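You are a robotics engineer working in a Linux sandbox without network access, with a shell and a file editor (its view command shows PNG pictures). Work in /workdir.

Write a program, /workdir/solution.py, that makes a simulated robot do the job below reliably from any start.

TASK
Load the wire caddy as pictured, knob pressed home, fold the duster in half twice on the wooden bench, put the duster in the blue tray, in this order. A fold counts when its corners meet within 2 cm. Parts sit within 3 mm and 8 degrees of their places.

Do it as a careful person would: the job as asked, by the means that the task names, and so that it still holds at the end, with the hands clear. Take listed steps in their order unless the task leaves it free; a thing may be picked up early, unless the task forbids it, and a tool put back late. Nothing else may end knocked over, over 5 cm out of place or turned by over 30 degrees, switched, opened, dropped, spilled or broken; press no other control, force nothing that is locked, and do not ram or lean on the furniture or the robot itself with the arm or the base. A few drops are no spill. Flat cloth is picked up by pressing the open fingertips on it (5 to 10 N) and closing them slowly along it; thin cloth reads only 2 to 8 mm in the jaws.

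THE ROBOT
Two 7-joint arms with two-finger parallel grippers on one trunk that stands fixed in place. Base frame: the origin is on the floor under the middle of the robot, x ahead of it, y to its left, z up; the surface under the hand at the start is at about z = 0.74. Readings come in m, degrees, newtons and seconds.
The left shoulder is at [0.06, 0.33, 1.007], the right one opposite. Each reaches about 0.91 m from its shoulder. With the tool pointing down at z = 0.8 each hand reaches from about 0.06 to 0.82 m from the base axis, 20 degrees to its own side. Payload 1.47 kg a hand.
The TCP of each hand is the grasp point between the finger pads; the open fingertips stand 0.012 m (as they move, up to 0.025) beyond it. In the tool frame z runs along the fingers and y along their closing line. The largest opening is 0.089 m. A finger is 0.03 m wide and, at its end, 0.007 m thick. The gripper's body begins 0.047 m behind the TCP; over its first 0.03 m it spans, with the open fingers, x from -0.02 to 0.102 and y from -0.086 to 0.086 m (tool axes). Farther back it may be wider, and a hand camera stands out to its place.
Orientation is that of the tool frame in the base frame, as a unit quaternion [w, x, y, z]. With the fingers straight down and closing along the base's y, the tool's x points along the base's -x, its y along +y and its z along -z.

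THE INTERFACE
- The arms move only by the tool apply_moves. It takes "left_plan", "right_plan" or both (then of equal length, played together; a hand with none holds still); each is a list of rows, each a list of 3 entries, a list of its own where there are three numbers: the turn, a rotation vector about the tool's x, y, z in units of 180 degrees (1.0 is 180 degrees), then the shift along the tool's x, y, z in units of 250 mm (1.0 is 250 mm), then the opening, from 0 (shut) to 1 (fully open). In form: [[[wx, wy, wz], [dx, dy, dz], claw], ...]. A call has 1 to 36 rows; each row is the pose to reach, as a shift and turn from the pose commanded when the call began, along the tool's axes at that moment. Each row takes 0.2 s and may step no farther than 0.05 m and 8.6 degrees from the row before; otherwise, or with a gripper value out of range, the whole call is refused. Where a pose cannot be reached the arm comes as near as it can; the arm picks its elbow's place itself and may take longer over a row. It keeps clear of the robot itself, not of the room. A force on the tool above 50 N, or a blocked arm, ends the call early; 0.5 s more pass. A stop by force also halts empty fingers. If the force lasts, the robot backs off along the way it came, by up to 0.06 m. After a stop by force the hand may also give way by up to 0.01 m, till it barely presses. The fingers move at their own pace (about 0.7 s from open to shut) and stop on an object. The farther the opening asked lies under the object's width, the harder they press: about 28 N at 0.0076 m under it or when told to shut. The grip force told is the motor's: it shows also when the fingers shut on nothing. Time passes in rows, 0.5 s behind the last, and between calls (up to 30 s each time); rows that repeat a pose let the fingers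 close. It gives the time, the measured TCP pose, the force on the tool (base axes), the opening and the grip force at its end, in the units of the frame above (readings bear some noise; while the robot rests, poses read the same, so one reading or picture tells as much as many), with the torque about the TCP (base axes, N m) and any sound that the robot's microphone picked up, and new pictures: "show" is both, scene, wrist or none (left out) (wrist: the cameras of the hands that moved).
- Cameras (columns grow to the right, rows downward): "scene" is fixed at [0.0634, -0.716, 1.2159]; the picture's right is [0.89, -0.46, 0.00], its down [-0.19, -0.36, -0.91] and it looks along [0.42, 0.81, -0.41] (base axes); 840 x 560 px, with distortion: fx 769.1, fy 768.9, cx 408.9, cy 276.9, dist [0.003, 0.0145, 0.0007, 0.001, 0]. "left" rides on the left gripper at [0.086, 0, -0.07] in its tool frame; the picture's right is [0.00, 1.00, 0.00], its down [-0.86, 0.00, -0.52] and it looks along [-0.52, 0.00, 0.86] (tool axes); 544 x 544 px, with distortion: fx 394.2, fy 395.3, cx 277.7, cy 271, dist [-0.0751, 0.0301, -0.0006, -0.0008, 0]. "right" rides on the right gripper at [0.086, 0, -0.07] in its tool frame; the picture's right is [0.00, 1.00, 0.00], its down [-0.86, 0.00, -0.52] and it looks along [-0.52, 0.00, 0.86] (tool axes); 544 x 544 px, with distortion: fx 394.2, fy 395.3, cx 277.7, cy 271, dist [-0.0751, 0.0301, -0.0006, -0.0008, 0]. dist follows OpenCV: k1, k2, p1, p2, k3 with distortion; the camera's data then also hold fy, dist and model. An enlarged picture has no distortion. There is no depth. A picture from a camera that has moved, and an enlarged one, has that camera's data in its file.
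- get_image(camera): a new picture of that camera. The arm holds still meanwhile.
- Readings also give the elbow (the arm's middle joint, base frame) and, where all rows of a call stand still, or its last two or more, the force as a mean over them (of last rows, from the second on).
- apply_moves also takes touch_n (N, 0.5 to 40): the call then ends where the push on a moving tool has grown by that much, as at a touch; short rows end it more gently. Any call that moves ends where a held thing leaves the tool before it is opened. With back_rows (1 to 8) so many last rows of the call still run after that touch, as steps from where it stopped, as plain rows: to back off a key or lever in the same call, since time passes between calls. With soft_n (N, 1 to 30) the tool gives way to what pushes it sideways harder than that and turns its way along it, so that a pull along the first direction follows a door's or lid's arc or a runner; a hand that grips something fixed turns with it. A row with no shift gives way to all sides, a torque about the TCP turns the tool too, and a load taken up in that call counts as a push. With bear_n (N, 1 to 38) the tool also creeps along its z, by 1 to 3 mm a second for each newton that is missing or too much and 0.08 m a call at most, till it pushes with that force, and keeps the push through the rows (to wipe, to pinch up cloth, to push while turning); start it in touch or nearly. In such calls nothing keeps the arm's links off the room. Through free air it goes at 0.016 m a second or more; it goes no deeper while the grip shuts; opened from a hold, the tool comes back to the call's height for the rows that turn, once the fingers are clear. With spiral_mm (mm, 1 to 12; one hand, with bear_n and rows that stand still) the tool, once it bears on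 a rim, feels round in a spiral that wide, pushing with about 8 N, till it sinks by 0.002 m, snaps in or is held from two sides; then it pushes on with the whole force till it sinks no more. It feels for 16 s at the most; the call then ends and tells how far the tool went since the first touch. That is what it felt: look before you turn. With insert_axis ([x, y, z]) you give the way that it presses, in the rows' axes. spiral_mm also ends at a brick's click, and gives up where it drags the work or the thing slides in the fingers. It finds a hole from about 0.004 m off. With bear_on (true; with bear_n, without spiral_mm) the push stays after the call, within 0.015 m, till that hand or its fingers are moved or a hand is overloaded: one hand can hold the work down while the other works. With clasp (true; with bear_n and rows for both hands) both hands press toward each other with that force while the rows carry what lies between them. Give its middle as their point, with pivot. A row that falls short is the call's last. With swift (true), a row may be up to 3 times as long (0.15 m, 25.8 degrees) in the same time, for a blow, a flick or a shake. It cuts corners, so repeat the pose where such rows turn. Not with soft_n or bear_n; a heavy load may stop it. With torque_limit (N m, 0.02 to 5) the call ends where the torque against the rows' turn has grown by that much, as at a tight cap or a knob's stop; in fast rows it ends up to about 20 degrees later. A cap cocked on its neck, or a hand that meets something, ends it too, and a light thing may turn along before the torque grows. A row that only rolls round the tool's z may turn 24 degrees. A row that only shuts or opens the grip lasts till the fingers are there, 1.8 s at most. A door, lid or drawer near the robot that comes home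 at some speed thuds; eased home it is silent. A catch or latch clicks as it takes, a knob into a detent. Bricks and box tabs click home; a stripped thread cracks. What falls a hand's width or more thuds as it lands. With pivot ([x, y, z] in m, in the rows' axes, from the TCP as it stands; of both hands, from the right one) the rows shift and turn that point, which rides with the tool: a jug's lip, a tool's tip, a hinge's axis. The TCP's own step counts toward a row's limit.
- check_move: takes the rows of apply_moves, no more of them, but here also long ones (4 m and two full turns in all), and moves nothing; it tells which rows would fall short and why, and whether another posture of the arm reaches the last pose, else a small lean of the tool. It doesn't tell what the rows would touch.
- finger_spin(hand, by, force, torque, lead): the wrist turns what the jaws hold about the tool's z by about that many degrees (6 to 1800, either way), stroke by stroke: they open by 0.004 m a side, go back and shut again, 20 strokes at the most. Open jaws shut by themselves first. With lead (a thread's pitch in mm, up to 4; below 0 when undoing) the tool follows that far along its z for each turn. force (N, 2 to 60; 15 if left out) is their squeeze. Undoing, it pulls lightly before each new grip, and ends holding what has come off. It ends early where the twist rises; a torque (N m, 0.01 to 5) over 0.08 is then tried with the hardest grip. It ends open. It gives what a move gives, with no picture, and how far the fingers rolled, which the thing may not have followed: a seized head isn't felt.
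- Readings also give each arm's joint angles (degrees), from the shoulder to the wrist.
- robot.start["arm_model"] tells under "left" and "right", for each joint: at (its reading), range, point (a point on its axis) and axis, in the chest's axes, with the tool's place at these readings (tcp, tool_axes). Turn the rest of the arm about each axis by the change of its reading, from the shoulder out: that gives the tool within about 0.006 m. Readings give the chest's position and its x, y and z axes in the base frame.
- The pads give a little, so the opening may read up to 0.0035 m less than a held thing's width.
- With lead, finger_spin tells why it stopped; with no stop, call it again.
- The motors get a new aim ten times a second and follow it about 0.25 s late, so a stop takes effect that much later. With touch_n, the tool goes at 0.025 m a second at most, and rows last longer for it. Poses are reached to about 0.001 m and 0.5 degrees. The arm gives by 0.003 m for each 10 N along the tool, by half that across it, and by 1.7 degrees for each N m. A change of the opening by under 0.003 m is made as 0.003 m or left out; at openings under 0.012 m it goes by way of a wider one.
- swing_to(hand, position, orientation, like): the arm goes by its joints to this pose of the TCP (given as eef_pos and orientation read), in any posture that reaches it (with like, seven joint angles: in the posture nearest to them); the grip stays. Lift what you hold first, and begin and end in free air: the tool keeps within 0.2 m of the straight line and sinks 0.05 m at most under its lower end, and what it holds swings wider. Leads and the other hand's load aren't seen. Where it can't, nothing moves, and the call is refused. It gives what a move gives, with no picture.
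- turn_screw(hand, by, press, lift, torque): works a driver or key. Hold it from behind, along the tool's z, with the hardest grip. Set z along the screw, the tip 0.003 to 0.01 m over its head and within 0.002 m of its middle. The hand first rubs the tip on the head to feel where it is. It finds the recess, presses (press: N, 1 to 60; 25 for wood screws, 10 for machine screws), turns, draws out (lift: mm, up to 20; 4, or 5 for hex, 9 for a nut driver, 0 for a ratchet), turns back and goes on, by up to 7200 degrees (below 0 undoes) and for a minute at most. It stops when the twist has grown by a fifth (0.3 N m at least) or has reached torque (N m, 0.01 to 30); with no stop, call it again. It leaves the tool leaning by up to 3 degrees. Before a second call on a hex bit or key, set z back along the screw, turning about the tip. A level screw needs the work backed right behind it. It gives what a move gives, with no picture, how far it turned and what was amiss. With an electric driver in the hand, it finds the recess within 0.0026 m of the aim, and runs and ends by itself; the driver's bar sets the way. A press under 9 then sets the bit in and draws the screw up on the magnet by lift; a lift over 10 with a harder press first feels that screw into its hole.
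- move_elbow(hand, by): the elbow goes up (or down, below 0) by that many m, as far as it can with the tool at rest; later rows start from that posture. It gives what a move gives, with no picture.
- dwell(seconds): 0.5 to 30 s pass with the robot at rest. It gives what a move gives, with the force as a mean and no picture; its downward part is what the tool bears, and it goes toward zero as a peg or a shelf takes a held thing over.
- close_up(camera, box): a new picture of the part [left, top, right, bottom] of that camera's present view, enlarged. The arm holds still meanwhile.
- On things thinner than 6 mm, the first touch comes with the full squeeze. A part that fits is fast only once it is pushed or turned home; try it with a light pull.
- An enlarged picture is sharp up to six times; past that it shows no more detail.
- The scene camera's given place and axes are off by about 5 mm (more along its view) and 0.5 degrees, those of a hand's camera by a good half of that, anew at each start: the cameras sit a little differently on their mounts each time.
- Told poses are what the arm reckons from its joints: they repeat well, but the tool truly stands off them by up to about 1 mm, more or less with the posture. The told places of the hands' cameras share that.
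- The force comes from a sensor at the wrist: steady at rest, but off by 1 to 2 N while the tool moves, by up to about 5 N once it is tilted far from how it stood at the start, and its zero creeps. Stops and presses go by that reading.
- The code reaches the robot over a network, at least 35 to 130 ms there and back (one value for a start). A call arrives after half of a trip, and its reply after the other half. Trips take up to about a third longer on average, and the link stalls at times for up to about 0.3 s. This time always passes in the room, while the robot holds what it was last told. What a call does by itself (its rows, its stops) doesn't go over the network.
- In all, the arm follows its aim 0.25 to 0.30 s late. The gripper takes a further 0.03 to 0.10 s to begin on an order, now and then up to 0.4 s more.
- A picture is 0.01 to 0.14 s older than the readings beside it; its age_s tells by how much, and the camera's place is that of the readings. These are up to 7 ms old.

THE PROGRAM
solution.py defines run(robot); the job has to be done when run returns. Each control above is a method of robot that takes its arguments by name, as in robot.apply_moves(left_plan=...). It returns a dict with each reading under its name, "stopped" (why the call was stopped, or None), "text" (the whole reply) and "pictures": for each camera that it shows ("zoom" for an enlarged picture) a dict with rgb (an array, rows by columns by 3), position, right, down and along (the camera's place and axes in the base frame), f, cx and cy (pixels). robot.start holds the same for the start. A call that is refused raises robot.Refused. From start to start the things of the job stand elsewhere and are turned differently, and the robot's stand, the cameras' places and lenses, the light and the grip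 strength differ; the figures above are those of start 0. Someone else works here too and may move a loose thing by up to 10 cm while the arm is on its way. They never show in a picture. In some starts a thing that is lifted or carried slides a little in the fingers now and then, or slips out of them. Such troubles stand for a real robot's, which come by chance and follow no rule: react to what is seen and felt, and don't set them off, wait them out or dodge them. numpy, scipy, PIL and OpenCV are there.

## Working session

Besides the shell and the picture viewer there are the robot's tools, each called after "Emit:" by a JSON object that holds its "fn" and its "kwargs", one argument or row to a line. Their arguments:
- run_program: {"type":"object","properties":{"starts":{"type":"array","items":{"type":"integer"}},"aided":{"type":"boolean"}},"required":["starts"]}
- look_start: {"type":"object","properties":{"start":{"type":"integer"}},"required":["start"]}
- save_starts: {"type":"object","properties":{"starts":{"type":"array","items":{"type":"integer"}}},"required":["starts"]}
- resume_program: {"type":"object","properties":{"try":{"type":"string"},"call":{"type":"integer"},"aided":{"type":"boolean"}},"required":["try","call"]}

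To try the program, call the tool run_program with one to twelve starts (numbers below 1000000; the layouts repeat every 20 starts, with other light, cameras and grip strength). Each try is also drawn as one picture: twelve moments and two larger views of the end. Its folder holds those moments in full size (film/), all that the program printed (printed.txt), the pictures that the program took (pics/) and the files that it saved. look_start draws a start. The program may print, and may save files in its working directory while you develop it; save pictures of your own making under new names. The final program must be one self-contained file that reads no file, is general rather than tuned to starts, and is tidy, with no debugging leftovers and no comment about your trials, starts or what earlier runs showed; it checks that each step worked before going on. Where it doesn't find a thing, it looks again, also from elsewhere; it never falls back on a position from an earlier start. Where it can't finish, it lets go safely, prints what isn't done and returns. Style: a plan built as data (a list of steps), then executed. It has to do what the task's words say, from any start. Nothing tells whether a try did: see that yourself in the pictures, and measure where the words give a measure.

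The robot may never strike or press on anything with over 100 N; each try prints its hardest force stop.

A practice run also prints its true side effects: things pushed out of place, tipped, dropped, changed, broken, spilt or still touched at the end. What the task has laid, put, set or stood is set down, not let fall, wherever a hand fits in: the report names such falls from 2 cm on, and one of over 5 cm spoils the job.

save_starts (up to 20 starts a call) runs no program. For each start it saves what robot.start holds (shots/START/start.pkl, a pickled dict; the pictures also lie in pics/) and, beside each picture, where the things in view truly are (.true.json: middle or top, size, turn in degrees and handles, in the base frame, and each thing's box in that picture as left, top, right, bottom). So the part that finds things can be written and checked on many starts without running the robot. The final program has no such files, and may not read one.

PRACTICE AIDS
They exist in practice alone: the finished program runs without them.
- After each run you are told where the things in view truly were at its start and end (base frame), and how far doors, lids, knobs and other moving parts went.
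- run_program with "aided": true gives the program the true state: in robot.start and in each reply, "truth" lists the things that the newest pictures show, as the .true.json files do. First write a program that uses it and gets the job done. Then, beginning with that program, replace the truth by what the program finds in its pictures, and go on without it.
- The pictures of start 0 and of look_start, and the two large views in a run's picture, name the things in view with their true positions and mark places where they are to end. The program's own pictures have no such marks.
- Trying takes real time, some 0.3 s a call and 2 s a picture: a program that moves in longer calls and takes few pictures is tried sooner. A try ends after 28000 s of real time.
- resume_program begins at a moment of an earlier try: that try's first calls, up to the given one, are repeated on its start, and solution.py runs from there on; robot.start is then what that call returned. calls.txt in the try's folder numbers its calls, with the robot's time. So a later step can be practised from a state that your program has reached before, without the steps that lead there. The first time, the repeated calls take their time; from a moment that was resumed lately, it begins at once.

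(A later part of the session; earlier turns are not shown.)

```bash
cd /workdir; sed -n 960,1440p solution.py
```

```text
        for xy in BENCH_LOOKOUTS:
            view = self.look_from_above(xy, 0.48)
            caddy = find_caddy(view, xy)
            if caddy is not None:
                self.jig = Jig(caddy)
                self.survey()
                self.measure_caddy()
                return
        raise Setback("the caddy is not in sight")

    def post_axes(self):
        """The hand's axes at the posts: it closes across the caddy, its camera toward +y."""
        angle = heading(self.jig.caddy.axes[:, 0])
        return tool_axes(-90 + wrap(2 * (angle + 90)) / 2)

    def laden_shape(self, eye):
        """The edges of the caddy and of the parts that have been put on it."""
        return np.concatenate([caddy_shape(eye)] + [PARTS[name].shape(eye - at) + [at, 0 * at]
                                                    for name, at in self.loaded.items()])

    def measure_caddy(self):
        """Fits the caddy from close by, in the posture in which the hand will load it."""
        self.rig.opening[LOADER] = FULL_WIDTH
        self.rig.travel(LOADER, Pose(self.jig.on_post(0, POST_TOPS[0] + 0.035), self.post_axes()), TRAVEL_Z)
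        view, shape, caddy = self.rig.look(LOADER), self.laden_shape, self.jig.caddy
        for reach in (0.015, 0.004):
            seeds = [slide_onto_edges(view, shape, caddy * Pose(np.zeros(3), turn(Z * angle)), reach)[1]
                     .at_height(self.jig.caddy.at[2]) for angle in (-2, 0, 2)]
            caddy = max((fit_shape(view, shape, seed, [0.004, 0.004, 0.0015], LEVEL + [1.5]) for seed in seeds),
                        key=lambda pose: rate(view, shape, pose))
        if rate(view, shape, caddy) < (0.3 if self.loaded else 0.4):
            raise Setback("the caddy is not where it was seen")
        if not self.loaded or length((Jig(caddy).posts - self.jig.posts)[:, :2]).max() > 0.002:
            self.jig = Jig(caddy)
        self.unsure = False

    def seat(self, name, post, height):
        """Where the part's middle belongs; the caddy is measured anew if it may have been pushed."""
        if self.unsure:
            self.measure_caddy()
        return self.jig.on_post(post, CADDY_DECK + height + PARTS[name].height / 2)

    def sight(self, name, view, middle, half):
        """The part's pose near a point, or None if the view does not show it there."""
        pose = PARTS[name].find(view, middle, half, self.jig, self.sightings[name][-2:])
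        if pose is not None:
            self.sightings[name].append((view, pose))
        return pose

    def survey(self):
        """Looks over the board, and notes where the loose parts and the duster are."""
        middle = self.jig.board.at
        view = self.look_from_above(middle - X * 0.02)
        found = {name: self.sight(name, view, middle, 0.36) for name in PARTS if name not in self.loaded}
        self.places.update({name: pose for name, pose in found.items() if pose is not None})
        plan = Map(view, middle, 0.36, BENCH_Z + 0.012, 0.004)
        self.cloth = plan.points[cv2.morphologyEx(np.uint8(plan.of(painted(view, "duster")) > 0.5),
                                                  cv2.MORPH_OPEN, plan.disc(0.004)) > 0]
        if "yellow reel" in self.places:
            self.cloth = self.cloth[length(self.cloth - self.places["yellow reel"].at) > 0.036]

    def locate(self, name):
        """Where the part is, looking over the board and round it if that is not known. It is then struck off."""
        if name not in self.places:
            self.survey()
        if name in self.places:
            return self.places.pop(name)
        for x, y, yaw in PART_LOOKOUTS:
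            middle = self.jig.board.at + [x, y, 0]
            pose = self.sight(name, self.look_from_above(middle, yaw=yaw), middle, 0.33)
            if pose is not None:
                return pose
        raise Setback(f"the {name} is not in sight")

    # ---- choosing grips

    def fixtures(self):
        """Points on the rigid things that stand up from the bench, and on the space of the leaflet behind them."""
        parts = [pose.out(PARTS[name].cloud) for name, pose in self.places.items()]
        return np.concatenate([self.jig.posts, self.jig.edge, self.jig.leaflet] + parts)

    def obstacles(self):
        """The fixtures, the duster, and the places where a fingertip has met something unseen."""
        return np.concatenate([self.fixtures(), self.cloth] + self.bumps)

    def clearance(self, hand, width, obstacles):
        """The least room round the hand, or how far it would go into something."""
        boxes = hand_boxes(width)
        near = hand.into(obstacles[length(obstacles - hand.at) < 0.26])
        room = min(box_distance(near, low, high).min(initial=1) for low, high in boxes)
        tip, gap = tip_reach(width - FINGER_ROOM), width / 2
        low_points = [[x, s * y, tip] for x in (-FINGER_HALF, 0, FINGER_HALF) for s in (1, -1)
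                      for y in (gap - FINGER_ROOM / 2, gap + 0.009)]
        low_points = hand.out(np.concatenate([low_points] + [box_corners(*box) for box in boxes[4:]]))
        above = (low_points[:, 2] - self.jig.floor(low_points, 0.0015)).min()
        return room if above > 0.001 else min(room, above - 0.002)

    @staticmethod
    def low_grips(part, pose, stances):
        """Hand poses in these stances whose fingertips go just past the part's middle, each with a cost."""
        below = part.radius if pose.lying else part.height / 2
        for (axes, cost), share, offset in product(stances, (0.55, 0.3), (0.004, 0, 0.008, -0.004, -0.008)):
            yield (Pose(pose.at + axes @ [offset, 0, share * below - tip_reach(part.width)], axes),
                   cost + 0.3 * abs(offset - 0.004) - 0.6 * share * below + 0.004 * axes[2, 0])

    @staticmethod
    def deep_grips(name, pose):
        """Hand poses whose fingertips go nearly to the foot of a standing or leaning part, each with a cost."""
        part, lean = PARTS[name], lean_of(pose.axes[:, 2]) * (pose.tilt > 5)
        yaws = heading(pose.axes[:, 0]) + np.array([0, 180]) if name == "top bar" else range(-90, -450, -15)
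        stances = [(tool_axes(yaw, lean), 0) for yaw in yaws]
        if pose.tilt > 12:
            stances += [(tool_axes(heading(lean) + way + skew), 0.004 + 0.001 * (way < 0))
                        for way in (90, -90) for skew in (0, 8, -8)]
        for (axes, cost), lift, offset in product(stances, (0.0035, 0.006, 0.009), (0, 0.0035, -0.0035, 0.007, -0.007)):
            hand = Pose(pose.at + axes @ [offset, 0, part.height / 2 - lift - tip_reach(part.width)], axes)
            yield hand, cost + 0.4 * abs(offset) + 0.6 * lift + abs(wrist_yaw(LOADER, hand) + 90) * 1e-5

    def grips(self, name, pose):
        """Hand poses that could take the part, each with a cost. Far out, the fingers may point outward."""
        part, outward = PARTS[name], point(pose.at[:2] - SHOULDERS[LOADER], 0)
        facing = heading(-pose.axes[:, 2]) if pose.lying else -90
        yaws = [(facing + skew, cost) for skew, cost in (KNOB_YAWS if name == "knob" else REEL_YAWS).items()]
        if pose.tilt > 50:
            yield from self.low_grips(part, pose, [(turn(Z * yaw) @ turn(Y * slant) @ DOWN, cost)
                                                   for yaw, cost in yaws for slant in (-15, 0)])
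        else:
            yield from self.deep_grips(name, pose)
        if length(outward) > UPRIGHT_REACH and name != "top bar":
            yaws = yaws if pose.lying else [(heading(-outward) + skew, 0.006) for skew in (0, 25, -25)]
            yield from self.low_grips(part, pose, [(tool_axes(yaw, pointing(unit(outward), tilt)), cost + tilt * 1e-4)
                                                   for yaw, cost in yaws for tilt in FAR_TILTS])

    def best_grip(self, name, pose):
        """The grip with the best balance of room and cost."""
        obstacles, width = self.obstacles(), PARTS[name].width + FINGER_ROOM
        grips = [(hand, cost + 0.05 * (abs(wrist_roll(LOADER, hand)) > 152)
                  + max(strain(LOADER, hand), strain(LOADER, along_fingers(hand, -HOVER))))
                 for hand, cost in self.grips(name, pose)]
        best, best_merit = None, -np.inf
        for hand, cost in sorted(grips, key=lambda grip: grip[1]):
            if 0.006 - cost > best_merit:
                room = min(self.clearance(hand, width, obstacles),
                           self.clearance(along_fingers(hand, -HOVER), FULL_WIDTH, obstacles))
                merit = min(room, 0.006) + 3 * min(room, 0) - cost
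                if merit > best_merit:
                    best, best_merit = hand, merit
        if self.clearance(best, width, self.fixtures()) < -0.008 or strain(LOADER, best) > 0.015:
            raise Setback(f"the hand cannot get at the {name}")
        return in_reach(LOADER, best)

    # ---- taking and putting down

    def take(self, name):
        """Grips the part and lifts it. Gives its pose in the tool frame."""
        part, rig = PARTS[name], self.rig
        rig.opening[LOADER] = FULL_WIDTH
        pose = self.locate(name)
        grip = self.best_grip(name, pose)
        for _ in range(4):
            hover = along_fingers(grip, -HOVER)
            rig.travel(LOADER, hover, 0 if rig.is_at(LOADER, hover, 0.03) else TRAVEL_Z)
            pose = self.sight(name, self.look(), pose.at, 0.13)
            if pose is None:
                raise Setback(f"the {name} is no longer where it was")
            grip = self.best_grip(name, pose)
            if rig.is_at(LOADER, along_fingers(grip, -HOVER), 0.021):
                break
        rig.opening[LOADER] = part.width + FINGER_ROOM
        rig.move(LOADER, along_fingers(grip, -0.8 * HOVER), along_fingers(grip, -part.height - 0.008), step=0.015)
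        rig.move(LOADER, grip, step=0.005, touch_n=5)
        if not rig.is_at(LOADER, grip, 0.005):
            self.bumps.append(rig.pose(LOADER).out([[0, way * (rig.opening[LOADER] / 2 + 0.005), tip_reach(part.width)]
                                                    for way in (1, -1)]))
            raise Setback(f"the fingers met something beside the {name}")
        rig.fingers({LOADER: [part.width + 0.006, part.width, part.width - 0.006] + [part.width - 0.011] * 2})
        if not self.holds(name):
            raise Setback(f"the fingers did not close on the {name}")
        held, self.sightings[name], self.bumps = rig.pose(LOADER).inverse() * pose, [], []
        rig.move(LOADER, rig.pose(LOADER).moved(Z * 0.015), rig.pose(LOADER).at_height(TRAVEL_Z), step=0.02)
        return Pose(held.at * [1, 0, 1], held.axes)

    def holds(self, name):
        return -0.0065 < self.rig.width(LOADER) - PARTS[name].width < 0.0025

    def keep_hold(self, name):
        if not self.holds(name):
            raise Setback(f"the {name} slipped out of the fingers")

    def measure_hold(self, name, held):
        """Where the part now sits between the fingers."""
        part = PARTS[name]
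        self.keep_hold(name)
        view = self.rig.look(LOADER, holding=True)
        shifts, seeds = np.arange(-0.012, 0.0121, 0.001), [view.tool * held]
        for roll in part.rolls:
            guesses = [view.tool * Pose(held.at + [x, 0, z], turn(Y * (roll + angle)) @ held.axes)
                       for angle in (0, -7, 7, -15, 15) for x in shifts for z in shifts[::2]]
            seeds += sorted(guesses, key=lambda guess: -rate(view, part.shape, guess))[:4]
        poses = [fit_shape(view, part.shape, seed, [0.003, 0.0006, 0.003], [1.5, 5, 1.5], view.tool.axes,
                           (8, 6, 4, 3, 3)) for seed in seeds]
        best = max(poses, key=lambda pose: rate(view, part.shape, pose))
        if not part.shows(view, best):
            raise Setback(f"the {name} does not show between the fingers")
        return view.tool.inverse() * best

    def hand_for(self, name, held, at, axes):
        """The hand pose, nearest to these axes, that brings the held part upright to a point."""
        axes = turn(-lean_of(axes @ held.axes[:, 2])) @ axes
        if name == "top bar":
            skew = heading(axes @ held.axes[:, 0]) - heading(self.jig.caddy.axes[:, 0])
            axes = turn(Z * -wrap(2 * skew) / 2) @ axes
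        return Pose(at - axes @ held.at, axes)

    def let_go(self, width):
        self.rig.fingers({LOADER: [min(FULL_WIDTH, width + extra) for extra in (-0.002, 0.002, 0.006, FINGER_ROOM)]})
        hand = self.rig.pose(LOADER)
        clear = along_fingers(hand, -0.03)
        self.rig.move(LOADER, clear, clear.at_least(TRAVEL_Z), step=0.025)

    def set_down(self, name, held):
        """Stands the held part on a free piece of the board, as upright as the hand can."""
        part, rig, obstacles = PARTS[name], self.rig, self.obstacles()
        slant = np.degrees(np.arctan2(held.axes[0, 2], -held.axes[2, 2]))
        slant = STEEPEST if abs(slant) > 50 else max(slant, -20)
        choices = []
        for spot in (self.jig.board.out([x, y, 0]) for x in np.arange(-0.09, 0.091, 0.03)
                     for y in np.arange(-0.01, 0.111, 0.03)):
            for yaw in (-90, -270, -135, -225, -180) if abs(slant) > 10 else (-90,):
                axes = turn(Z * yaw) @ turn(Y * slant) @ DOWN
                points = held.out(part.cloud) @ axes.T
                hand = Pose(point(spot - axes @ held.at, BOARD_Z - points[:, 2].min()), axes)
                free = length(obstacles[:, None, :2] - (hand.at + points)[::5, :2]).min()
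                room = self.clearance(hand.moved(Z * 0.006), part.width + FINGER_ROOM, obstacles)
                merit = min(free, 0.035) + 3 * min(room, 0.015) - 0.05 * length(spot - self.jig.board.at)
                choices.append((merit, hand))
        best = [hand for _, hand in sorted(choices, key=lambda choice: -choice[0])[:12]]
        hand = next((hand for hand in best if rig.reaches(LOADER, *rig.way_over(LOADER, hand, TRAVEL_Z))), best[0])
        rig.move(LOADER, *rig.way_over(LOADER, hand.moved(Z * 0.022), TRAVEL_Z))
        rig.move(LOADER, hand.moved(Z * -0.004), step=0.004, touch_n=3)
        if self.holds(name):
            self.places[name] = Pose(point(rig.pose(LOADER).out(held.at), BOARD_Z + part.height / 2))
        self.let_go(part.width)

    # ---- threading on

    def lower_onto(self, name, held, seat, post_top, may_feel):
        """Slides the held part down its post. True if it has come to its seat, or for the knob onto the tip."""
        rig, part = self.rig, PARTS[name]
        goal = self.hand_for(name, held, seat, self.post_axes())
        rise = post_top + part.height / 2 - seat[2]
        rig.move(LOADER, goal.moved(Z * (rise + 0.006)), step=0.015)
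        rig.sounds = ""
        for feel in (may_feel, False):
            self.keep_hold(name)
            rig.move(LOADER, rig.pose(LOADER).at_height(goal.at[2] - 0.002), step=0.005, touch_n=7)
            self.keep_hold(name)
            *astray, left = rig.pose(LOADER).at - goal.at
            if left < NEAR_SEAT and length(astray) < max(0.0055, (rise - left) / 3):
                return True
            if not feel or left < rise - 0.004:
                break
            self.unsure = True
            rig.fingers({LOADER: [rig.opening[LOADER]] * 2}, bear_n=9, spiral_mm=4)
        rig.move(LOADER, rig.pose(LOADER).at_height(goal.at[2] + rise + 0.015), step=0.01)
        return False

    def put_on(self, name, held, post, seat):
        """Carries the held part to its post and leaves it there. False if it had to be set down again."""
        part = PARTS[name]
        post_top = self.jig.on_post(post, POST_TOPS[post])[2]
        over = point(seat, self.jig.on_post(0, POST_TOPS[0])[2] + 0.022 + part.height / 2)
        self.rig.travel(LOADER, self.hand_for(name, held, over, self.post_axes()), TRAVEL_Z)
        for may_feel in (False, True, True):
            held = self.measure_hold(name, held)
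            if held.tilt < 180 - ASKEW:
                break
            if self.lower_onto(name, held, seat, post_top, may_feel):
                self.let_go(part.width)
                return True
        self.set_down(name, held)
        return False

    def rise_over(self, name, seat):
        """How high over its seat the hand's camera shows the part, which has to be on its post."""
        part = PARTS[name]
        self.rig.opening[LOADER] = FULL_WIDTH
        self.rig.travel(LOADER, Pose(point(seat, TRAVEL_Z), self.post_axes()), TRAVEL_Z)
        view = self.look()
        seeds = [Pose(seat + Z * rise, self.jig.caddy.axes) for rise in (0, 0.003, 0.006, 0.009)]
        poses = [fit_shape(view, part.shape, seed, [0.001, 0.001, 0.002], [2, 2, 1]) for seed in seeds]
        best = max(poses, key=lambda pose: rate(view, part.shape, pose))
        if not part.shows(view, best) or length((best.at - seat)[:2]) > 0.0035:
            raise Setback(f"the {name} is not on its post")
        self.places[name] = best
        return best.at[2] - seat[2]

    def load(self, name, post, height):
        """Puts the part on a post, its underside at a height over the caddy's deck."""
        for _ in range(4):
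            seat, held = self.seat(name, post, height), self.take(name)
            if held.tilt < 180 - ASKEW:
                self.set_down(name, held)
            elif self.put_on(name, held, post, seat):
                break
        seat = self.seat(name, post, height)
        if self.rise_over(name, seat) > (0.012 if name == "knob" else 0.0045):
            raise Setback(f"the {name} has not gone down to its seat")
        self.loaded[name] = self.jig.caddy.into(seat)

    def press_knob(self, post, height):
        """Presses the knob down onto the bar with the shut fingers, till it is heard to snap or seen to be home."""
        rig, seat = self.rig, self.seat("knob", post, height)
        home = Pose(seat + Z * (KNOB_HEIGHT / 2 + tip_reach(0)), self.post_axes())
        rig.opening[LOADER] = 0
        rig.travel(LOADER, home.moved(Z * 0.02), TRAVEL_Z + 0.01)
        for depth in (0.016, 0.020):
            rig.move(LOADER, home.moved(Z * -depth), step=0.003, touch_n=PRESS_HOME)
            rig.move(LOADER, home.moved(Z * (0.02 + depth)), step=0.02)
            snapped = "snap" in rig.sounds or "click" in rig.sounds
            if snapped:
                break
        if self.rise_over("knob", seat) > (0.005 if snapped else 0.002):
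            raise Setback("the knob is not home")

    def recover(self):
        """After a setback: puts down what the hand still holds and lifts the hand clear."""
        rig, self.unsure = self.rig, True
        if rig.width(LOADER) > rig.opening[LOADER] + 0.004:
            rig.move(LOADER, *rig.way_over(LOADER, Pose(point(self.jig.board.at, 0.83), self.post_axes()), TRAVEL_Z))
            rig.move(LOADER, rig.pose(LOADER).at_height(BOARD_Z + 0.024), step=0.005, touch_n=3)
        self.let_go(rig.width(LOADER))
        rig.unwind(LOADER, PARKED[LOADER])


# ---------------------------------------------------------------- finding the duster and the tray

DUSTER_SIDE = 0.266
FLAT, HALF, QUARTER = (0.269, 0.269), (0.138, 0.270), (0.135, 0.137)
LAYER = 0.005
TRAY_SIDE, TRAY_FLOOR, TRAY_RIM = 0.215, 0.744, 0.765
SPACING = 0.002

Corner = namedtuple("Corner", "index at ahead behind flaw")


class Cloth:
    """The duster's outline on the bench, anticlockwise and evenly spaced, and the rectangle round it."""

    def __init__(self, outline, creased, shade_at):
        self.creased, self.smooth, self.shade_at = creased, creased < 0.015, shade_at
        if cv2.contourArea(np.float32(outline), True) < 0:
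            outline = outline[::-1]
        outline = ndimage.gaussian_filter1d(outline, 1.5, axis=0, mode="wrap")
        along = np.r_[0, np.cumsum(length(np.roll(outline, -1, 0) - outline))]
        stations = np.arange(0, along[-1], SPACING)
        self.outline = np.stack([np.interp(stations, along[:-1], outline[:, k], period=along[-1]) for k in (0, 1)]
                                + [0 * stations], 1)
        self.area = area_of(outline)
        middle, angle, _ = rectangle_of(outline)
        self.frame = Pose(point(middle, 0), turn(Z * square_to(angle)))
        self.size = np.ptp(self.frame.into(self.outline), axis=0)[:2]

    def corner(self, far, left):
        """The outline's outermost point toward one corner of the rectangle; far and left are 1 or -1."""
        return self.outline[(self.frame.into(self.outline) @ [far, left, 0]).argmax()]

    def rim(self, outward, beside):
        """The outline's outermost point in a direction, on the line through a point."""
        abreast = self.outline[abs((self.outline - beside) @ np.cross(Z, outward)) < 0.012]
        reach = (abreast - beside) @ outward
        return point(beside, 0) + outward * np.median(reach[reach > reach.max() - 0.01])

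    def sides(self):
        """The widths at both ends along x, then those along y."""
        widths = []
        for way, other, extent in ((0, 1, self.size[1]), (1, 0, self.size[0])):
            outward = self.frame.axes[:, way]
            for end in (1, -1):
                beside = self.frame.at + self.frame.axes[:, other] * end * max(extent / 2 - 0.025, 0)
                widths.append((self.rim(outward, beside) - self.rim(-outward, beside)) @ outward)
        return np.reshape(widths, (2, 2))

    def is_block(self, size, slack=0.012):
        """Whether it lies as a full, smooth rectangle of this size along x and y."""
        gaps = [length(self.corner(*signs) - self.frame.out(point(self.size / 2 * signs, 0)))
                for signs in ((1, 1), (1, -1), (-1, 1), (-1, -1))]
        return (np.all(abs(self.sides().T - size) < slack) and np.all(self.size < np.add(size, 2 * slack))
                and max(gaps) < 0.022 and self.smooth)

    def ledge(self, outward, beside):
        """How far the upper layer ends within the rim, on the line through a point; its edge shows as a dark line."""
        depths, rim = np.arange(0.0035, 0.035, 0.0005), self.rim(outward, beside)
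        strip = rim + np.arange(-0.012, 0.0121, 0.002)[:, None, None] * np.cross(Z, outward) - depths[:, None] * outward
        shade = self.shade_at(strip).mean(0)
        rise = shade[6:] - shade[:-6]
        return depths[3 + rise.argmax()] if rise.max() > 0.08 else 0.0

    def corners(self):
        """Points of the outline that could be the cloth's own corners: sharp and about square."""
        count = len(self.outline)
        ahead, behind = (unit(np.roll(self.outline, -way * 12, 0) - self.outline) for way in (1, -1))
        angles = np.degrees(np.arctan2(np.cross(ahead, behind)[:, 2], (ahead * behind).sum(1))) % 360
        found = []
        for index in np.flatnonzero((angles < 128) & (angles == ndimage.minimum_filter1d(angles, 17, mode="wrap"))):
            arms = [self.outline[(index + way * np.arange(4, 15)) % count] for way in (1, -1)]
            ways = [unit(arm[-3:].mean(0) - arm[:3].mean(0)) for arm in arms]
            angle = np.degrees(np.arccos(ways[0] @ ways[1]))
            if 25 < angle < 140:
                meet = np.linalg.solve(np.stack([ways[0], -ways[1]], 1)[:2], (arms[1].mean(0) - arms[0].mean(0))[:2])
                blunt = length(arms[0].mean(0) + meet[0] * ways[0] - self.outline[index])
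                found.append(Corner(index, self.outline[index], *ways, abs(angle - 90) / 20 + blunt / 0.002))
        return found

    def hems(self, near_only):
        """Pairs of corners with one whole side of the cloth between them, the likeliest first."""
        pairs = []
        for first in self.corners():
            for second in self.corners():
                along = (second.index - first.index) % len(self.outline) * SPACING
                chord = second.at - first.at
                near = chord[1] < 0
                if 0.21 < along < 0.30 and 0.215 < length(chord) < DUSTER_SIDE + 0.012 and (near or not near_only):
                    flaw = first.flaw + second.flaw + abs(along - DUSTER_SIDE) / 0.012
                    pairs.append((flaw + 3.5 * unit(chord)[0] ** 2 + near, first, second))
        return [pair[1:] for pair in sorted(pairs, key=lambda pair: pair[0])]

    def shows_in(self, view, near, z):
        """Whether the view shows the outline round a point where it was."""
        inward = np.cross(Z, unit(np.roll(self.outline, -3, 0) - np.roll(self.outline, 3, 0)))
        close = length(self.outline[:, :2] - near[:2]) < 0.045
        margin = 0.008 if self.smooth else 0.016
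        inside, outside = (self.outline[close] + way * margin * inward[close] + Z * z for way in (1, -1))
        return share_painted(view, "duster", inside) > 0.7 and share_painted(view, "duster", outside, False) < 0.35


def find_cloth(view, middle, z):
    """The duster as the view shows it at height z, and whether all of it is in the picture."""
    plan = Map(view, middle, 0.36, z, 0.001)
    patches = plan.patches(plan.of(painted(view, "duster")) > 0.5, thinnest=0.004, gaps=0.004)
    if not patches or area_of(patches[0]) < 0.005:
        return None, False
    cells = np.int32((patches[0] - plan.origin)[:, ::-1] / plan.cell)
    inside = cv2.erode(cv2.fillPoly(np.zeros(plan.seen.shape, np.uint8), [cells], 1), plan.disc(0.024)) > 0
    shade = np.log(view.rgb[..., 1] + 15)
    creases = cv2.morphologyEx(plan.of(shade), cv2.MORPH_BLACKHAT, plan.disc(0.006)) > 0.12
    cloth = Cloth(patches[0], (creases & inside).sum() / max(inside.sum(), 1),
                  lambda points: sample(shade, view.project(points + Z * z)))
    halo = cloth.outline + 0.006 * unit(cloth.outline - cloth.frame.at) + Z * z
    return cloth, view.sees(halo).mean() > 0.99


def find_tray(view, middle, jig):
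    """The tray's frame, on its floor; the fingers and the duster may hide a part of it."""
    plan = Map(view, middle, 0.36, TRAY_RIM, 0.003)
    blue = plan.of(painted(view, "blue", True)) * (jig.floor(plan.points, 0.02) == BENCH_Z)
    hidden = cv2.dilate(plan.of(painted(view, "duster", True) | (view.value < 45)), plan.disc(0.006))
    other = plan.seen * (1 - blue) * (1 - hidden)
    offsets = np.stack(np.meshgrid(*[np.arange(-56, 57) * plan.cell] * 2, [0], indexing="ij"), -1)[:, :, 0]
    best, best_merit = None, 0.2
    for angle in range(-44, 45, 2):
        square = np.clip((TRAY_SIDE / 2 - abs(offsets @ turn(Z * angle)).max(-1)) / plan.cell + 0.5, 0, 1)
        merit = cv2.filter2D(blue - 3 * other, -1, square / square.sum(), borderType=cv2.BORDER_CONSTANT)
        merit -= 0.1 * length(plan.points[..., :2] - middle[:2])
        if merit.max() > best_merit:
            best_merit = merit.max()
            best = Pose(point(plan.points.reshape(-1, 3)[merit.argmax()], TRAY_FLOOR), turn(Z * angle))
    return best


# ---------------------------------------------------------------- folding

CLEAR_Z = 0.90
ROUNDS = 6
FACING = {"left": -90, "right": -270}
LIFTING = [(-0.02, 0.29), (-0.185, 0.29), (-0.185, 0.253)]
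DRAWING = [(-0.095, 0.223), (0.089, 0.03), (0.109, 0.012)]
LANDING_TILTS = (22, 18, 14, 10, 6)
PINCH_HOVER, PINCH_OPENING, PINCH_WIDTH = 0.06, 0.040, 0.002
EDGE_BITE, TOP_BITE, CORNER_INSET = 0.028, 0.052, 0.030
PINCH_TILT, PINCH_FORCE = 4, 7
```

```bash
cd /workdir; sed -n 1440,1900p solution.py
```

```text
PINCH_TILT, PINCH_FORCE = 4, 7
TRAY_LOOKOUTS = [(-0.04, -0.64), (0.0, -0.48), (0.0, -0.76), (0.12, -0.62)]

Grip = namedtuple("Grip", "hand inward inset")
Scoop = namedtuple("Scoop", "layers height bite aside tilt force least")
TWO_LAYERS = Scoop(layers=2, height=0.007, bite=0.039, aside=0.012, tilt=28, force=7, least=0.0055)
FOUR_LAYERS = Scoop(layers=3, height=0.012, bite=0.046, aside=0.008, tilt=36, force=8, least=0.0078)
Fold = namedtuple("Fold", "layers insets overhang slack")
FIRST_FOLD = Fold(layers=1, insets={"left": 0.004, "right": 0.0}, overhang=0.042, slack=0.014)
SECOND_FOLD = Fold(layers=2, insets={"left": 0.0}, overhang=0.042, slack=0.0)


def by_tips(tips, yaw, lean=np.zeros(3), width=0.008):
    """The hand's pose with its fingertips at a point."""
    return along_fingers(Pose(tips, tool_axes(yaw, lean)), -tip_reach(width))


def tips_of(hand):
    return along_fingers(hand, tip_reach(0.008)).at


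def pinch_pose(side, edge, inward, yaw, bite=EDGE_BITE):
    """The open hand with its inner finger by the bite within the edge; leaned sideways if that is far to reach."""
    tips = point(edge + inward * (bite - PINCH_OPENING / 2), BENCH_Z + LAYER + 0.002)
    hands = [by_tips(tips, yaw, pointing(inward, PINCH_TILT) + inward * sideways, PINCH_OPENING)
             for sideways in (0, 3, -3, 6, -6, 9, -9)]
    return min(hands, key=lambda hand: strain(side, hand.moved(Z * PINCH_HOVER)))


def scoop_stages(edge, inward, yaw, scoop):
    """Poses and openings by which one finger pins a stack while the other slides under its edge."""
    for width in np.arange(scoop.height / np.sin(np.radians(scoop.tilt)) - 0.007, scoop.bite + 0.012, 0.0034)[::-1]:
        tilt = np.arcsin(scoop.height / (width + 0.007))
        pinned = point(edge + inward * scoop.bite, BENCH_Z + scoop.height)
        tips = pinned - width / 2 * (inward * np.cos(tilt) + Z * np.sin(tilt))
        yield by_tips(tips, yaw, pointing(inward, np.degrees(tilt)), width), width


def arc_pose(start, end, yaw, first_lean, last_lean, share):
    """The hand part of the way along the arch that its fingertips follow in a fold."""
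    tips = start + (end - start) * (1 - np.cos(np.pi * share)) / 2 + Z * 0.08 * np.sin(np.pi * share)
    return by_tips(tips, yaw, (1 - share) * first_lean + share * last_lean)


class Folder:
    """Spreads the duster, folds it and lays it in the tray."""

    def __init__(self, rig, loader):
        self.rig, self.loader = rig, loader
        self.tray, self.last_seen, self.laid_out = None, None, 0.0

    # ---- looking

    def park(self, *sides):
        for side in sides:
            if not self.rig.is_at(side, PARKED[side], 0.03):
                self.rig.move(side, *self.rig.way_over(side, PARKED[side], CLEAR_Z + 0.04))
                self.rig.unwind(side, PARKED[side])

    def look_down(self, side, xy):
        """A view from straight above a point, the other hand out of the way."""
        rig, lookout = self.rig, camera_over(point(xy, BENCH_Z) - X * 0.08, 0.46, -180, 10)
        self.park(*set(SHOULDERS) - {side})
        if not rig.is_at(side, lookout, 0.07):
            rig.opening[side] = FULL_WIDTH
            rig.move(side, *rig.way_over(side, lookout, CLEAR_Z))
            rig.unwind(side, lookout)
        return rig.look(side)

    def see_tray(self):
        jig = self.loader.jig
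        known = [] if self.tray is None else [self.tray.at[:2]]
        for xy in known + [jig.board.at[:2] + offset for offset in TRAY_LOOKOUTS]:
            view = self.look_down("right", xy)
            self.tray = find_tray(view, xy, jig)
            if self.tray is not None:
                return view
        raise Setback("the tray is not in sight")

    def spot(self):
        """The middle of the free bench between the board, the tray, the leaflet and the front edge."""
        board = self.loader.jig.board.at
        left, right = board[1] - BOARD_HALF[0], self.tray.at[1] + 0.54 * TRAY_SIDE
        spot = np.array([board[0] - 0.022, max((left + right) / 2, left - 0.21), 0])
        farthest = by_tips(spot + [0.145, -0.105, BENCH_Z + PINCH_HOVER], 90)
        return spot - X * min(strain("right", farthest), 0.016)

    def see(self, layers=1):
        """The duster's whole outline."""
        if self.tray is None:
            self.see_tray()
        xy = self.spot() if self.last_seen is None else self.last_seen
        others = [self.spot() + Y * shift for shift in (0.0, -0.3, 0.25)]
        for _ in range(6):
            view = self.look_down("left" if xy[1] > -0.12 else "right", xy)
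            cloth, whole = find_cloth(view, xy, BENCH_Z + layers * LAYER)
            if cloth is None and not others:
                break
            if whole or cloth is not None and length(cloth.frame.at[:2] - xy[:2]) < 0.02:
                self.last_seen = cloth.frame.at
                return cloth
            xy = others.pop(0) if cloth is None else cloth.frame.at
        raise Setback("the duster is not in sight")

    # ---- handling

    def carry(self, ways, step=0.03):
        if not self.rig.play(ways, step):
            raise Setback(f"the hands were stopped ({self.rig.state['stopped']})")
        for side, way in ways.items():
            if not self.rig.is_at(side, way[-1], 0.025):
                raise Setback(f"the {side} hand does not reach {np.round(way[-1].at, 2)}")

    def holding(self, sides, least=PINCH_WIDTH):
        if min(self.rig.width(side) for side in sides) < least:
            raise Setback("the duster is not in the fingers")

    def come_down(self, cloth, hands, opening, layers, force):
        """Brings the open hands to their poses at the duster's edge, after a last look at it."""
        rig = self.rig
        self.park(*set(SHOULDERS) - set(hands))
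        hovers = {side: hand.moved(Z * PINCH_HOVER) for side, hand in hands.items()}
        rig.opening.update({side: opening for side in hands})
        self.carry({side: [rig.pose(side).at_least(CLEAR_Z), hover.at_height(CLEAR_Z), hover]
                    for side, hover in hovers.items()}, ROW_STEP)
        if not all(rig.is_at(side, hover, 0.005) for side, hover in hovers.items()):
            self.carry({side: [hover] for side, hover in hovers.items()})
        for side, hover in hovers.items():
            if not rig.is_at(side, hover, 0.008):
                raise Setback(f"the {side} hand does not reach the duster")
            if not cloth.shows_in(rig.look(side), tips_of(hover), BENCH_Z + layers * LAYER):
                raise Setback("the duster is no longer where it was")
        self.carry({side: [hand.moved(Z * 0.025)] for side, hand in hands.items()}, 0.02)
        rig.play({side: [hand] for side, hand in hands.items()}, 0.005, touch_n=force)

    def pinch(self, cloth, grips, layers=1):
        """Takes the cloth: the outer finger sweeps it against the inner one, which keeps its place."""
        self.come_down(cloth, {side: grip.hand for side, grip in grips.items()}, PINCH_OPENING, layers, PINCH_FORCE)
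        widths = [PINCH_OPENING] * 2 + list(np.linspace(PINCH_OPENING, 0, 8)[1:]) + [0] * 2
        creep = {side: [grip.inward * (PINCH_OPENING - max(width, LAYER)) / 2 for width in widths]
                 for side, grip in grips.items()}
        self.rig.fingers({side: widths for side in grips}, creep, bear_n=PINCH_FORCE)
        self.holding(grips)

    def scoop(self, cloth, side, inward, scoop):
        """Takes all layers of the folded duster together, near the middle of one end."""
        rig, ahead = self.rig, cloth.frame.axes[:, 0]
        edge = cloth.rim(-inward, cloth.frame.at - ahead * scoop.aside)
        stages = list(scoop_stages(edge, inward, heading(-ahead), scoop))
        self.come_down(cloth, {side: stages[0][0]}, stages[0][1], scoop.layers, 12)
        rig.fingers({side: [stages[0][1]] * 3}, bear_n=scoop.force)
        rise = Z * (rig.pose(side).at - stages[0][0].at)
        rig.apply({side + "_plan": [rig.row(side, hand.moved(rise), width) for hand, width in stages[1:]]}, {})
        rig.fingers({side: [0.004, 0]})
        self.holding([side], scoop.least)

    def release(self, sides, opening=0.036):
        """Opens the fingers and draws them out along their length."""
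        rig = self.rig
        rig.fingers({side: [0.6 * opening, opening, opening] for side in sides})
        outs = {side: along_fingers(rig.pose(side), -0.05) for side in sides}
        rig.play({side: [along_fingers(out, 0.025), out, out.at_least(CLEAR_Z)]
                  for side, out in outs.items()}, 0.02)
        for side in sides:
            rig.rise(side, CLEAR_Z)

    def recover(self):
        """After a setback: lowers what the hands still hold onto the bench, and lets go."""
        rig = self.rig
        shut = [side for side in SHOULDERS if rig.opening[side] == 0]
        if any(rig.width(side) > PINCH_WIDTH for side in shut):
            hands = {side: rig.pose(side) for side in shut}
            rig.play({side: [hand.at_height(min(hand.at[2], BENCH_Z + 0.055))] for side, hand in hands.items()}, 0.02)
        if shut:
            self.release(shut)

    # ---- spreading

    def has_room(self, side, hand, width=PINCH_OPENING):
        rim = np.concatenate(face_edges([TRAY_SIDE / 2] * 2, TRAY_RIM - TRAY_FLOOR, (40, 40), 0))[:, 0]
        obstacles = np.concatenate([self.loader.fixtures(), self.tray.out(rim)])
        return (strain(side, hand.moved(Z * PINCH_HOVER)) < 0.004 and abs(wrist_roll(side, hand)) < 165
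                and self.loader.clearance(hand.moved(Z * 0.003), width, obstacles) > 0)

    def hem_grip(self, side, corner, hem, inset, yaw, bite):
        """A grip by one of the hems that leave a corner, or None if the hand has no room there."""
        inward = toward(yaw + 90) * np.sign(np.cross(hem, corner.ahead + corner.behind)[2])
        hand = pinch_pose(side, corner.at + hem * inset, inward, yaw, bite)
        return Grip(hand, inward, inset) if self.has_room(side, hand) else None

    def corner_grip(self, side, corner, hem, chord, bites):
        """A grip on a corner from which the hand can turn to face the other one along the chord."""
        middle = bearing(side, corner.at) - 180
        for bite, (inset, swing) in product(bites, ((0.024, 30), (0.030, 15), (0.036, 10))):
            yaw = heading(chord) + np.clip(wrap(heading(hem) - heading(chord)), -swing, swing)
            yaw = np.clip(FACING[side] + wrap(yaw - FACING[side]), middle - 160, middle + 160)
            grip = self.hem_grip(side, corner, hem, inset, yaw, bite)
            if grip is not None and abs(wrap(yaw - heading(chord))) < 45:
                return grip
        return None

    def take_hem(self, cloth, hem, bites):
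        """Lays the duster out by the two ends of a hem, if both hands have room there."""
        first, second = hem
        ends = sorted([(first, first.ahead, second.at - first.at), (second, second.behind, first.at - second.at)],
                      key=lambda end: end[0].at[1])
        grips = {side: self.corner_grip(side, *end, bites) for side, end in zip(("right", "left"), ends)}
        if all(grips.values()):
            self.lay_out(cloth, grips)
        return all(grips.values())

    def drag(self, cloth, hem):
        """Draws a hem's right corner some way toward its place, with whichever hand can take it."""
        corner = min(hem, key=lambda corner: corner.at[1])
        way = self.spot() + [0.08, -0.14, 0] - corner.at
        choices = product((0.024, 0.036, 0.050, 0.065), ("right", "left"), (corner.ahead, corner.behind))
        for inset, side, edge in choices if length(way) > 0.03 else ():
            grip = self.hem_grip(side, corner, edge, inset, heading(edge), EDGE_BITE)
            if grip is not None:
                self.pinch(cloth, {side: grip})
                start = self.rig.pose(side)
                end = start.moved(unit(way) * min(length(way), 0.08))
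                self.carry({side: [start.moved(Z * 0.012), end.moved(Z * 0.012), end.moved(Z * 0.004)]}, 0.02)
                self.release([side])
                return True
        return False

    def lay_out(self, cloth, grips):
        """Lifts the duster by two corners till it hangs free, and draws it out flat on the bench."""
        self.pinch(cloth, grips)
        spot = self.spot()

        def stretched(side, *stations):
            way = 1 if side == "left" else -1
            return [by_tips(spot + [x, way * (0.128 - grips[side].inset), BENCH_Z + height], FACING[side])
                    for x, height in stations]

        self.carry({side: [self.rig.pose(side).moved(Z * 0.08)] + stretched(side, *LIFTING) for side in grips})
        self.holding(grips)
        self.carry({side: stretched(side, *DRAWING) for side in grips}, 0.016)
        self.last_seen, self.laid_out = spot, cloth.area
        self.release(grips)

    def trail(self, side):
        """Lifts the duster with one hand till it hangs free, and draws it out toward that hand's side."""
        rig, spot, way = self.rig, self.spot(), Y * (1 if side == "left" else -1)
        high, drawn, low = (by_tips(spot + way * along + Z * (BENCH_Z + height), -180, pointing(-way, tilt))
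                            for along, height, tilt in ((-0.20, 0.385, 45), (0.12, 0.035, 20), (0.14, 0.014, 20)))
        rig.move(side, rig.pose(side).at_height(1.05), high, step=0.03)
        self.holding([side])
        self.carry({side: [drawn, low]}, 0.02)
        self.last_seen = spot
        self.release([side])

    def shake_out(self, cloth):
        """Takes the duster's top layer at its outermost tip, so that the rest falls open."""
        middle = cloth.outline.mean(0)
        for tip in sorted(cloth.outline[::4], key=lambda tip: -length(tip - middle - [0.02, 0.02, 0])):
            inward = unit(middle - tip)
            for side, square in product(SHOULDERS, (90, -90)):
                hand = pinch_pose(side, tip, inward, heading(inward) + square, TOP_BITE)
                if self.has_room(side, hand):
                    self.pinch(cloth, {side: Grip(hand, inward, 0)})
                    return self.trail(side)
        raise Setback("neither hand has room to take the duster")

    def open_further(self, cloth, stubborn):
        """One move toward a flat duster: by a whole hem where one shows, or else by any tip."""
        doubled = cloth.smooth and cloth.area < 0.045
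        for hem in cloth.hems(near_only=doubled or stubborn)[:2]:
            if not doubled and (self.take_hem(cloth, hem, [EDGE_BITE]) or self.drag(cloth, hem)):
                return
            if self.take_hem(cloth, hem, [TOP_BITE] if doubled else [EDGE_BITE, TOP_BITE]):
                return
        self.shake_out(cloth)

    def spread(self):
        """Gets the duster to lie flat; where laying it out has gained nothing, it is taken by its other side."""
        for _ in range(ROUNDS):
            cloth = self.see()
            if cloth.is_block(FLAT):
                return
            stubborn, self.laid_out = abs(cloth.area - self.laid_out) < 0.004, 0.0
            self.open_further(cloth, stubborn)
        raise Setback("the duster does not lie flat")

    # ---- folding

    def fold_over(self, cloth, way, fold):
        """Lays the held edge on the opposite one, draws the slack out of the upper half, and lets go."""
        rig, sides = self.rig, list(fold.insets)
        starts, taken = {side: rig.pose(side) for side in sides}, rig.width(sides[0])
        goals = {side: cloth.rim(way, tips_of(starts[side])) + np.cross(Z, way) * fold.insets[side] for side in sides}

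        def arc(side, sixteenths, landing, drawn=0.0):
            start, (yaw, lean) = tips_of(starts[side]), yaw_and_lean(starts[side].axes)
            end = point(goals[side] - way * (fold.overhang - drawn), BENCH_Z + fold.layers * LAYER + 0.012)
            return [arc_pose(start, end, yaw, lean, pointing(-way, landing - 220 * drawn), k / 16) for k in sixteenths]

        tilts = {side: min(LANDING_TILTS, key=lambda tilt: strain(side, along_fingers(arc(side, [16], tilt)[0], -0.05)))
                 for side in sides}
        self.carry({side: arc(side, range(1, 13), tilts[side]) for side in sides})
        self.holding(sides)
        if fold.layers > 1 and rig.width(sides[0]) < min(0.0073, taken - 0.0015):
            self.carry({side: arc(side, range(11, 0, -1), tilts[side]) for side in sides})
            self.release(sides)
            raise Undone("a layer of the duster has slipped out of the fingers")
        for side in sides:
            goals[side] += way * self.edge_shift(rig.look(side), goals[side], way, fold.layers)
        self.carry({side: arc(side, range(13, 17), tilts[side]) + arc(side, [16], tilts[side], fold.slack)
                    for side in sides}, 0.01)
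        self.release(sides)

    @staticmethod
    def edge_shift(view, expected, way, layers):
        """How far the lying edge is beyond where it was expected."""
        across, along = np.arange(-0.05, 0.051, 0.005), np.arange(-0.03, 0.0301, 0.0005)
        line = point(expected, BENCH_Z + layers * LAYER) + along[:, None] * way
        uv = view.project(line + across[:, None, None] * np.cross(Z, way))
        cloth = sample(np.float32(painted(view, "duster")), uv) > 0.5
        clear = (sample(view.free, uv) > 0.5).all(1) & cloth[:, :6].all(1) & ~cloth[:, -6:].any(1)
        return np.median(along[0] + cloth[clear].sum(1) * 0.0005) if clear.sum() > 2 else 0.0

    def fold_once(self):
        """Lays the far edge on the near one, with both hands."""
        cloth = self.see()
        if not cloth.is_block(FLAT):
            raise Undone("the duster does not lie flat")
        ahead, left = cloth.frame.axes[:, 0], cloth.frame.axes[:, 1]
        grips = {}
        for side, way in (("left", 1), ("right", -1)):
            edge = cloth.rim(ahead, cloth.corner(1, way) - left * way * CORNER_INSET)
            grips[side] = Grip(pinch_pose(side, edge, -ahead, heading(-way * left)), -ahead, CORNER_INSET)
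        self.pinch(cloth, grips)
        self.fold_over(cloth, -ahead, FIRST_FOLD)

    def fold_twice(self):
        """Lays the left end on the right one."""
        cloth = self.see(2)
        ahead, left = cloth.frame.axes[:, 0], cloth.frame.axes[:, 1]
        if not cloth.is_block(HALF) or max(cloth.ledge(-ahead, cloth.corner(-1, way) - left * way * 0.026)
                                           for way in (1, -1)) > 0.0125:
            raise Undone("the first fold is not even")
        self.scoop(cloth, "left", -left, TWO_LAYERS)
        self.fold_over(cloth, -left, SECOND_FOLD)
        folded, near_hem = self.see(3), cloth.frame.at - ahead * 0.045
        if not folded.is_block(QUARTER):
            raise Undone("the second fold is not even")
        in_place = abs((folded.frame.at - cloth.frame.at) @ ahead) < 0.006
        if in_place and 0.006 < (cloth.rim(-left, near_hem) - folded.rim(-left, near_hem)) @ left < 0.03:
            raise Undone("the upper half of the duster reaches beyond the lower one")

    # ---- putting away

    def over_tray(self, y, height):
        return by_tips(self.tray.out([-FOUR_LAYERS.aside, y, height]), heading(-self.tray.axes[:, 0]),
                       pointing(self.tray.axes[:, 1], 36))

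    def overlap(self, cloth):
        """Which points of the duster's outline lie within the tray's rim."""
        return abs(self.tray.into(cloth.outline)[:, :2]).max(1) < TRAY_SIDE / 2

    def put_in_tray(self):
        """Carries the folded duster over the tray and draws it out on the tray's floor."""
        rig, cloth = self.rig, self.see(3)
        if not cloth.is_block(QUARTER):
            raise Undone("the second fold is not even")
        self.see_tray()
        if self.overlap(cloth).all():
            return
        if self.overlap(cloth).any():
            raise Undone("the duster lies on the tray's rim")
        self.scoop(cloth, "right", cloth.frame.axes[:, 1], FOUR_LAYERS)
        self.carry({"right": [rig.pose("right").moved(rise) for rise in ([0, 0.03, 0.07], [0, 0.04, 0.14])]}, 0.025)
        for _ in range(3):
            self.carry({"right": [self.over_tray(0.06, 0.15)]}, 0.025)
            self.holding(["right"], FOUR_LAYERS.least - 0.001)
            expected = self.tray
            self.tray = find_tray(rig.look("right"), expected.at, self.loader.jig) or expected
            if length(self.tray.at - expected.at) < 0.012:
                self.tray = expected
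                break
        self.carry({"right": [self.over_tray(0.06, 0.10), self.over_tray(-0.02, 0.025), self.over_tray(-0.033, 0.014)]},
                   0.012)
        self.last_seen = self.tray.at
        upper = rig.pose("right").axes[:, 1] * np.sign(rig.pose("right").axes[2, 1])
        rig.fingers({"right": [0.016, 0.024, 0.030]}, {"right": [upper * shift for shift in (0.002, 0.006, 0.009)]})
        self.release(["right"], 0.030)

    def check_tray(self):
        cloth = find_cloth(self.see_tray(), self.tray.at, TRAY_FLOOR + 3 * LAYER)[0]
        if cloth is None or not self.overlap(cloth).all():
            raise Undone("the duster does not lie in the tray")
        if not cloth.is_block(QUARTER):
            raise Undone("the duster has not stayed folded")
        self.park(*SHOULDERS)


# ---------------------------------------------------------------- the plan

Step = namedtuple("Step", "title worker action arguments attempts")
RED_END, MIDDLE, PLAIN_END = 1, 0, -1

PLAN = [
    Step("find the caddy", "loader", "find_jig", (), 2),
    Step("red reel at the red end", "loader", "load", ("red reel", RED_END, 0.0), 6),
    Step("black reel in the middle", "loader", "load", ("black reel", MIDDLE, 0.0), 6),
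    Step("blue reel at the plain end", "loader", "load", ("blue reel", PLAIN_END, 0.0), 6),
    Step("yellow reel on the red one", "loader", "load", ("yellow reel", RED_END, REEL_HEIGHT), 6),
    Step("green reel on the black one", "loader", "load", ("green reel", MIDDLE, REEL_HEIGHT), 6),
    Step("orange reel on the blue one", "loader", "load", ("orange reel", PLAIN_END, REEL_HEIGHT), 6),
    Step("top bar over the posts", "loader", "load", ("top bar", MIDDLE, 2 * REEL_HEIGHT), 6),
    Step("knob on the middle post", "loader", "load", ("knob", MIDDLE, 2 * REEL_HEIGHT + Bar.height), 6),
    Step("knob pressed home", "loader", "press_knob", (MIDDLE, 2 * REEL_HEIGHT + Bar.height), 3),
    Step("duster spread flat", "folder", "spread", (), 6),
    Step("duster folded once", "folder", "fold_once", (), 9),
    Step("duster folded twice", "folder", "fold_twice", (), 7),
    Step("duster in the tray", "folder", "put_in_tray", (), 5),
    Step("duster seen folded in the tray, hands clear", "folder", "check_tray", (), 3),
]


def get_ready(rig):
    """Brings both arms into their usual postures, looking down, and calibrates their cameras."""
    for side, xy in (("right", (0.52, -0.33)), ("left", BENCH_LOOKOUTS[0])):
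        rig.swing(side, camera_over(point(xy, BOARD_Z), 0.48, -90 if side == "left" else -180, 8))
        rig.calibrate(side)


def attempt(step, worker, refusal):
    """Tries a step once. Gives None if it has worked, or else what went wrong, with the hands free again."""
    try:
        getattr(worker, step.action)(*step.arguments)
        return None
    except (Setback, refusal) as setback:
        with suppress(Setback, refusal):
            worker.recover()
        return setback


def run(robot):
    rig = Rig(robot)
    get_ready(rig)
    loader = Loader(rig)
    workers = {"loader": loader, "folder": Folder(rig, loader)}
    index, setbacks = 0, Counter()
    while index < len(PLAN):
        step = PLAN[index]
        setback = attempt(step, workers[step.worker], robot.Refused)
        if setback is None:
            index += 1
            continue
        setbacks[step] += 1
        index -= isinstance(setback, Undone)
        if setbacks[step] >= step.attempts:
            print(f"Stopped, because {setback}. Not done: " + "; ".join(rest.title for rest in PLAN[index:]) + ".")
            return
    print("The caddy is loaded, and the duster lies folded in the tray.")
```

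```bash
cd /workdir; python3 -c "
from PIL import Image
a=[Image.open('runs/047_start402/pics/%s.png'%n).convert('RGB') for n in ('137_left','157_left','239_right')]
im=Image.new('RGB',(544*3,544))
for i,x in enumerate(a): im.paste(x,(544*i,0))
im.save('/tmp/v402.png')"
```

```text
(no output)
```

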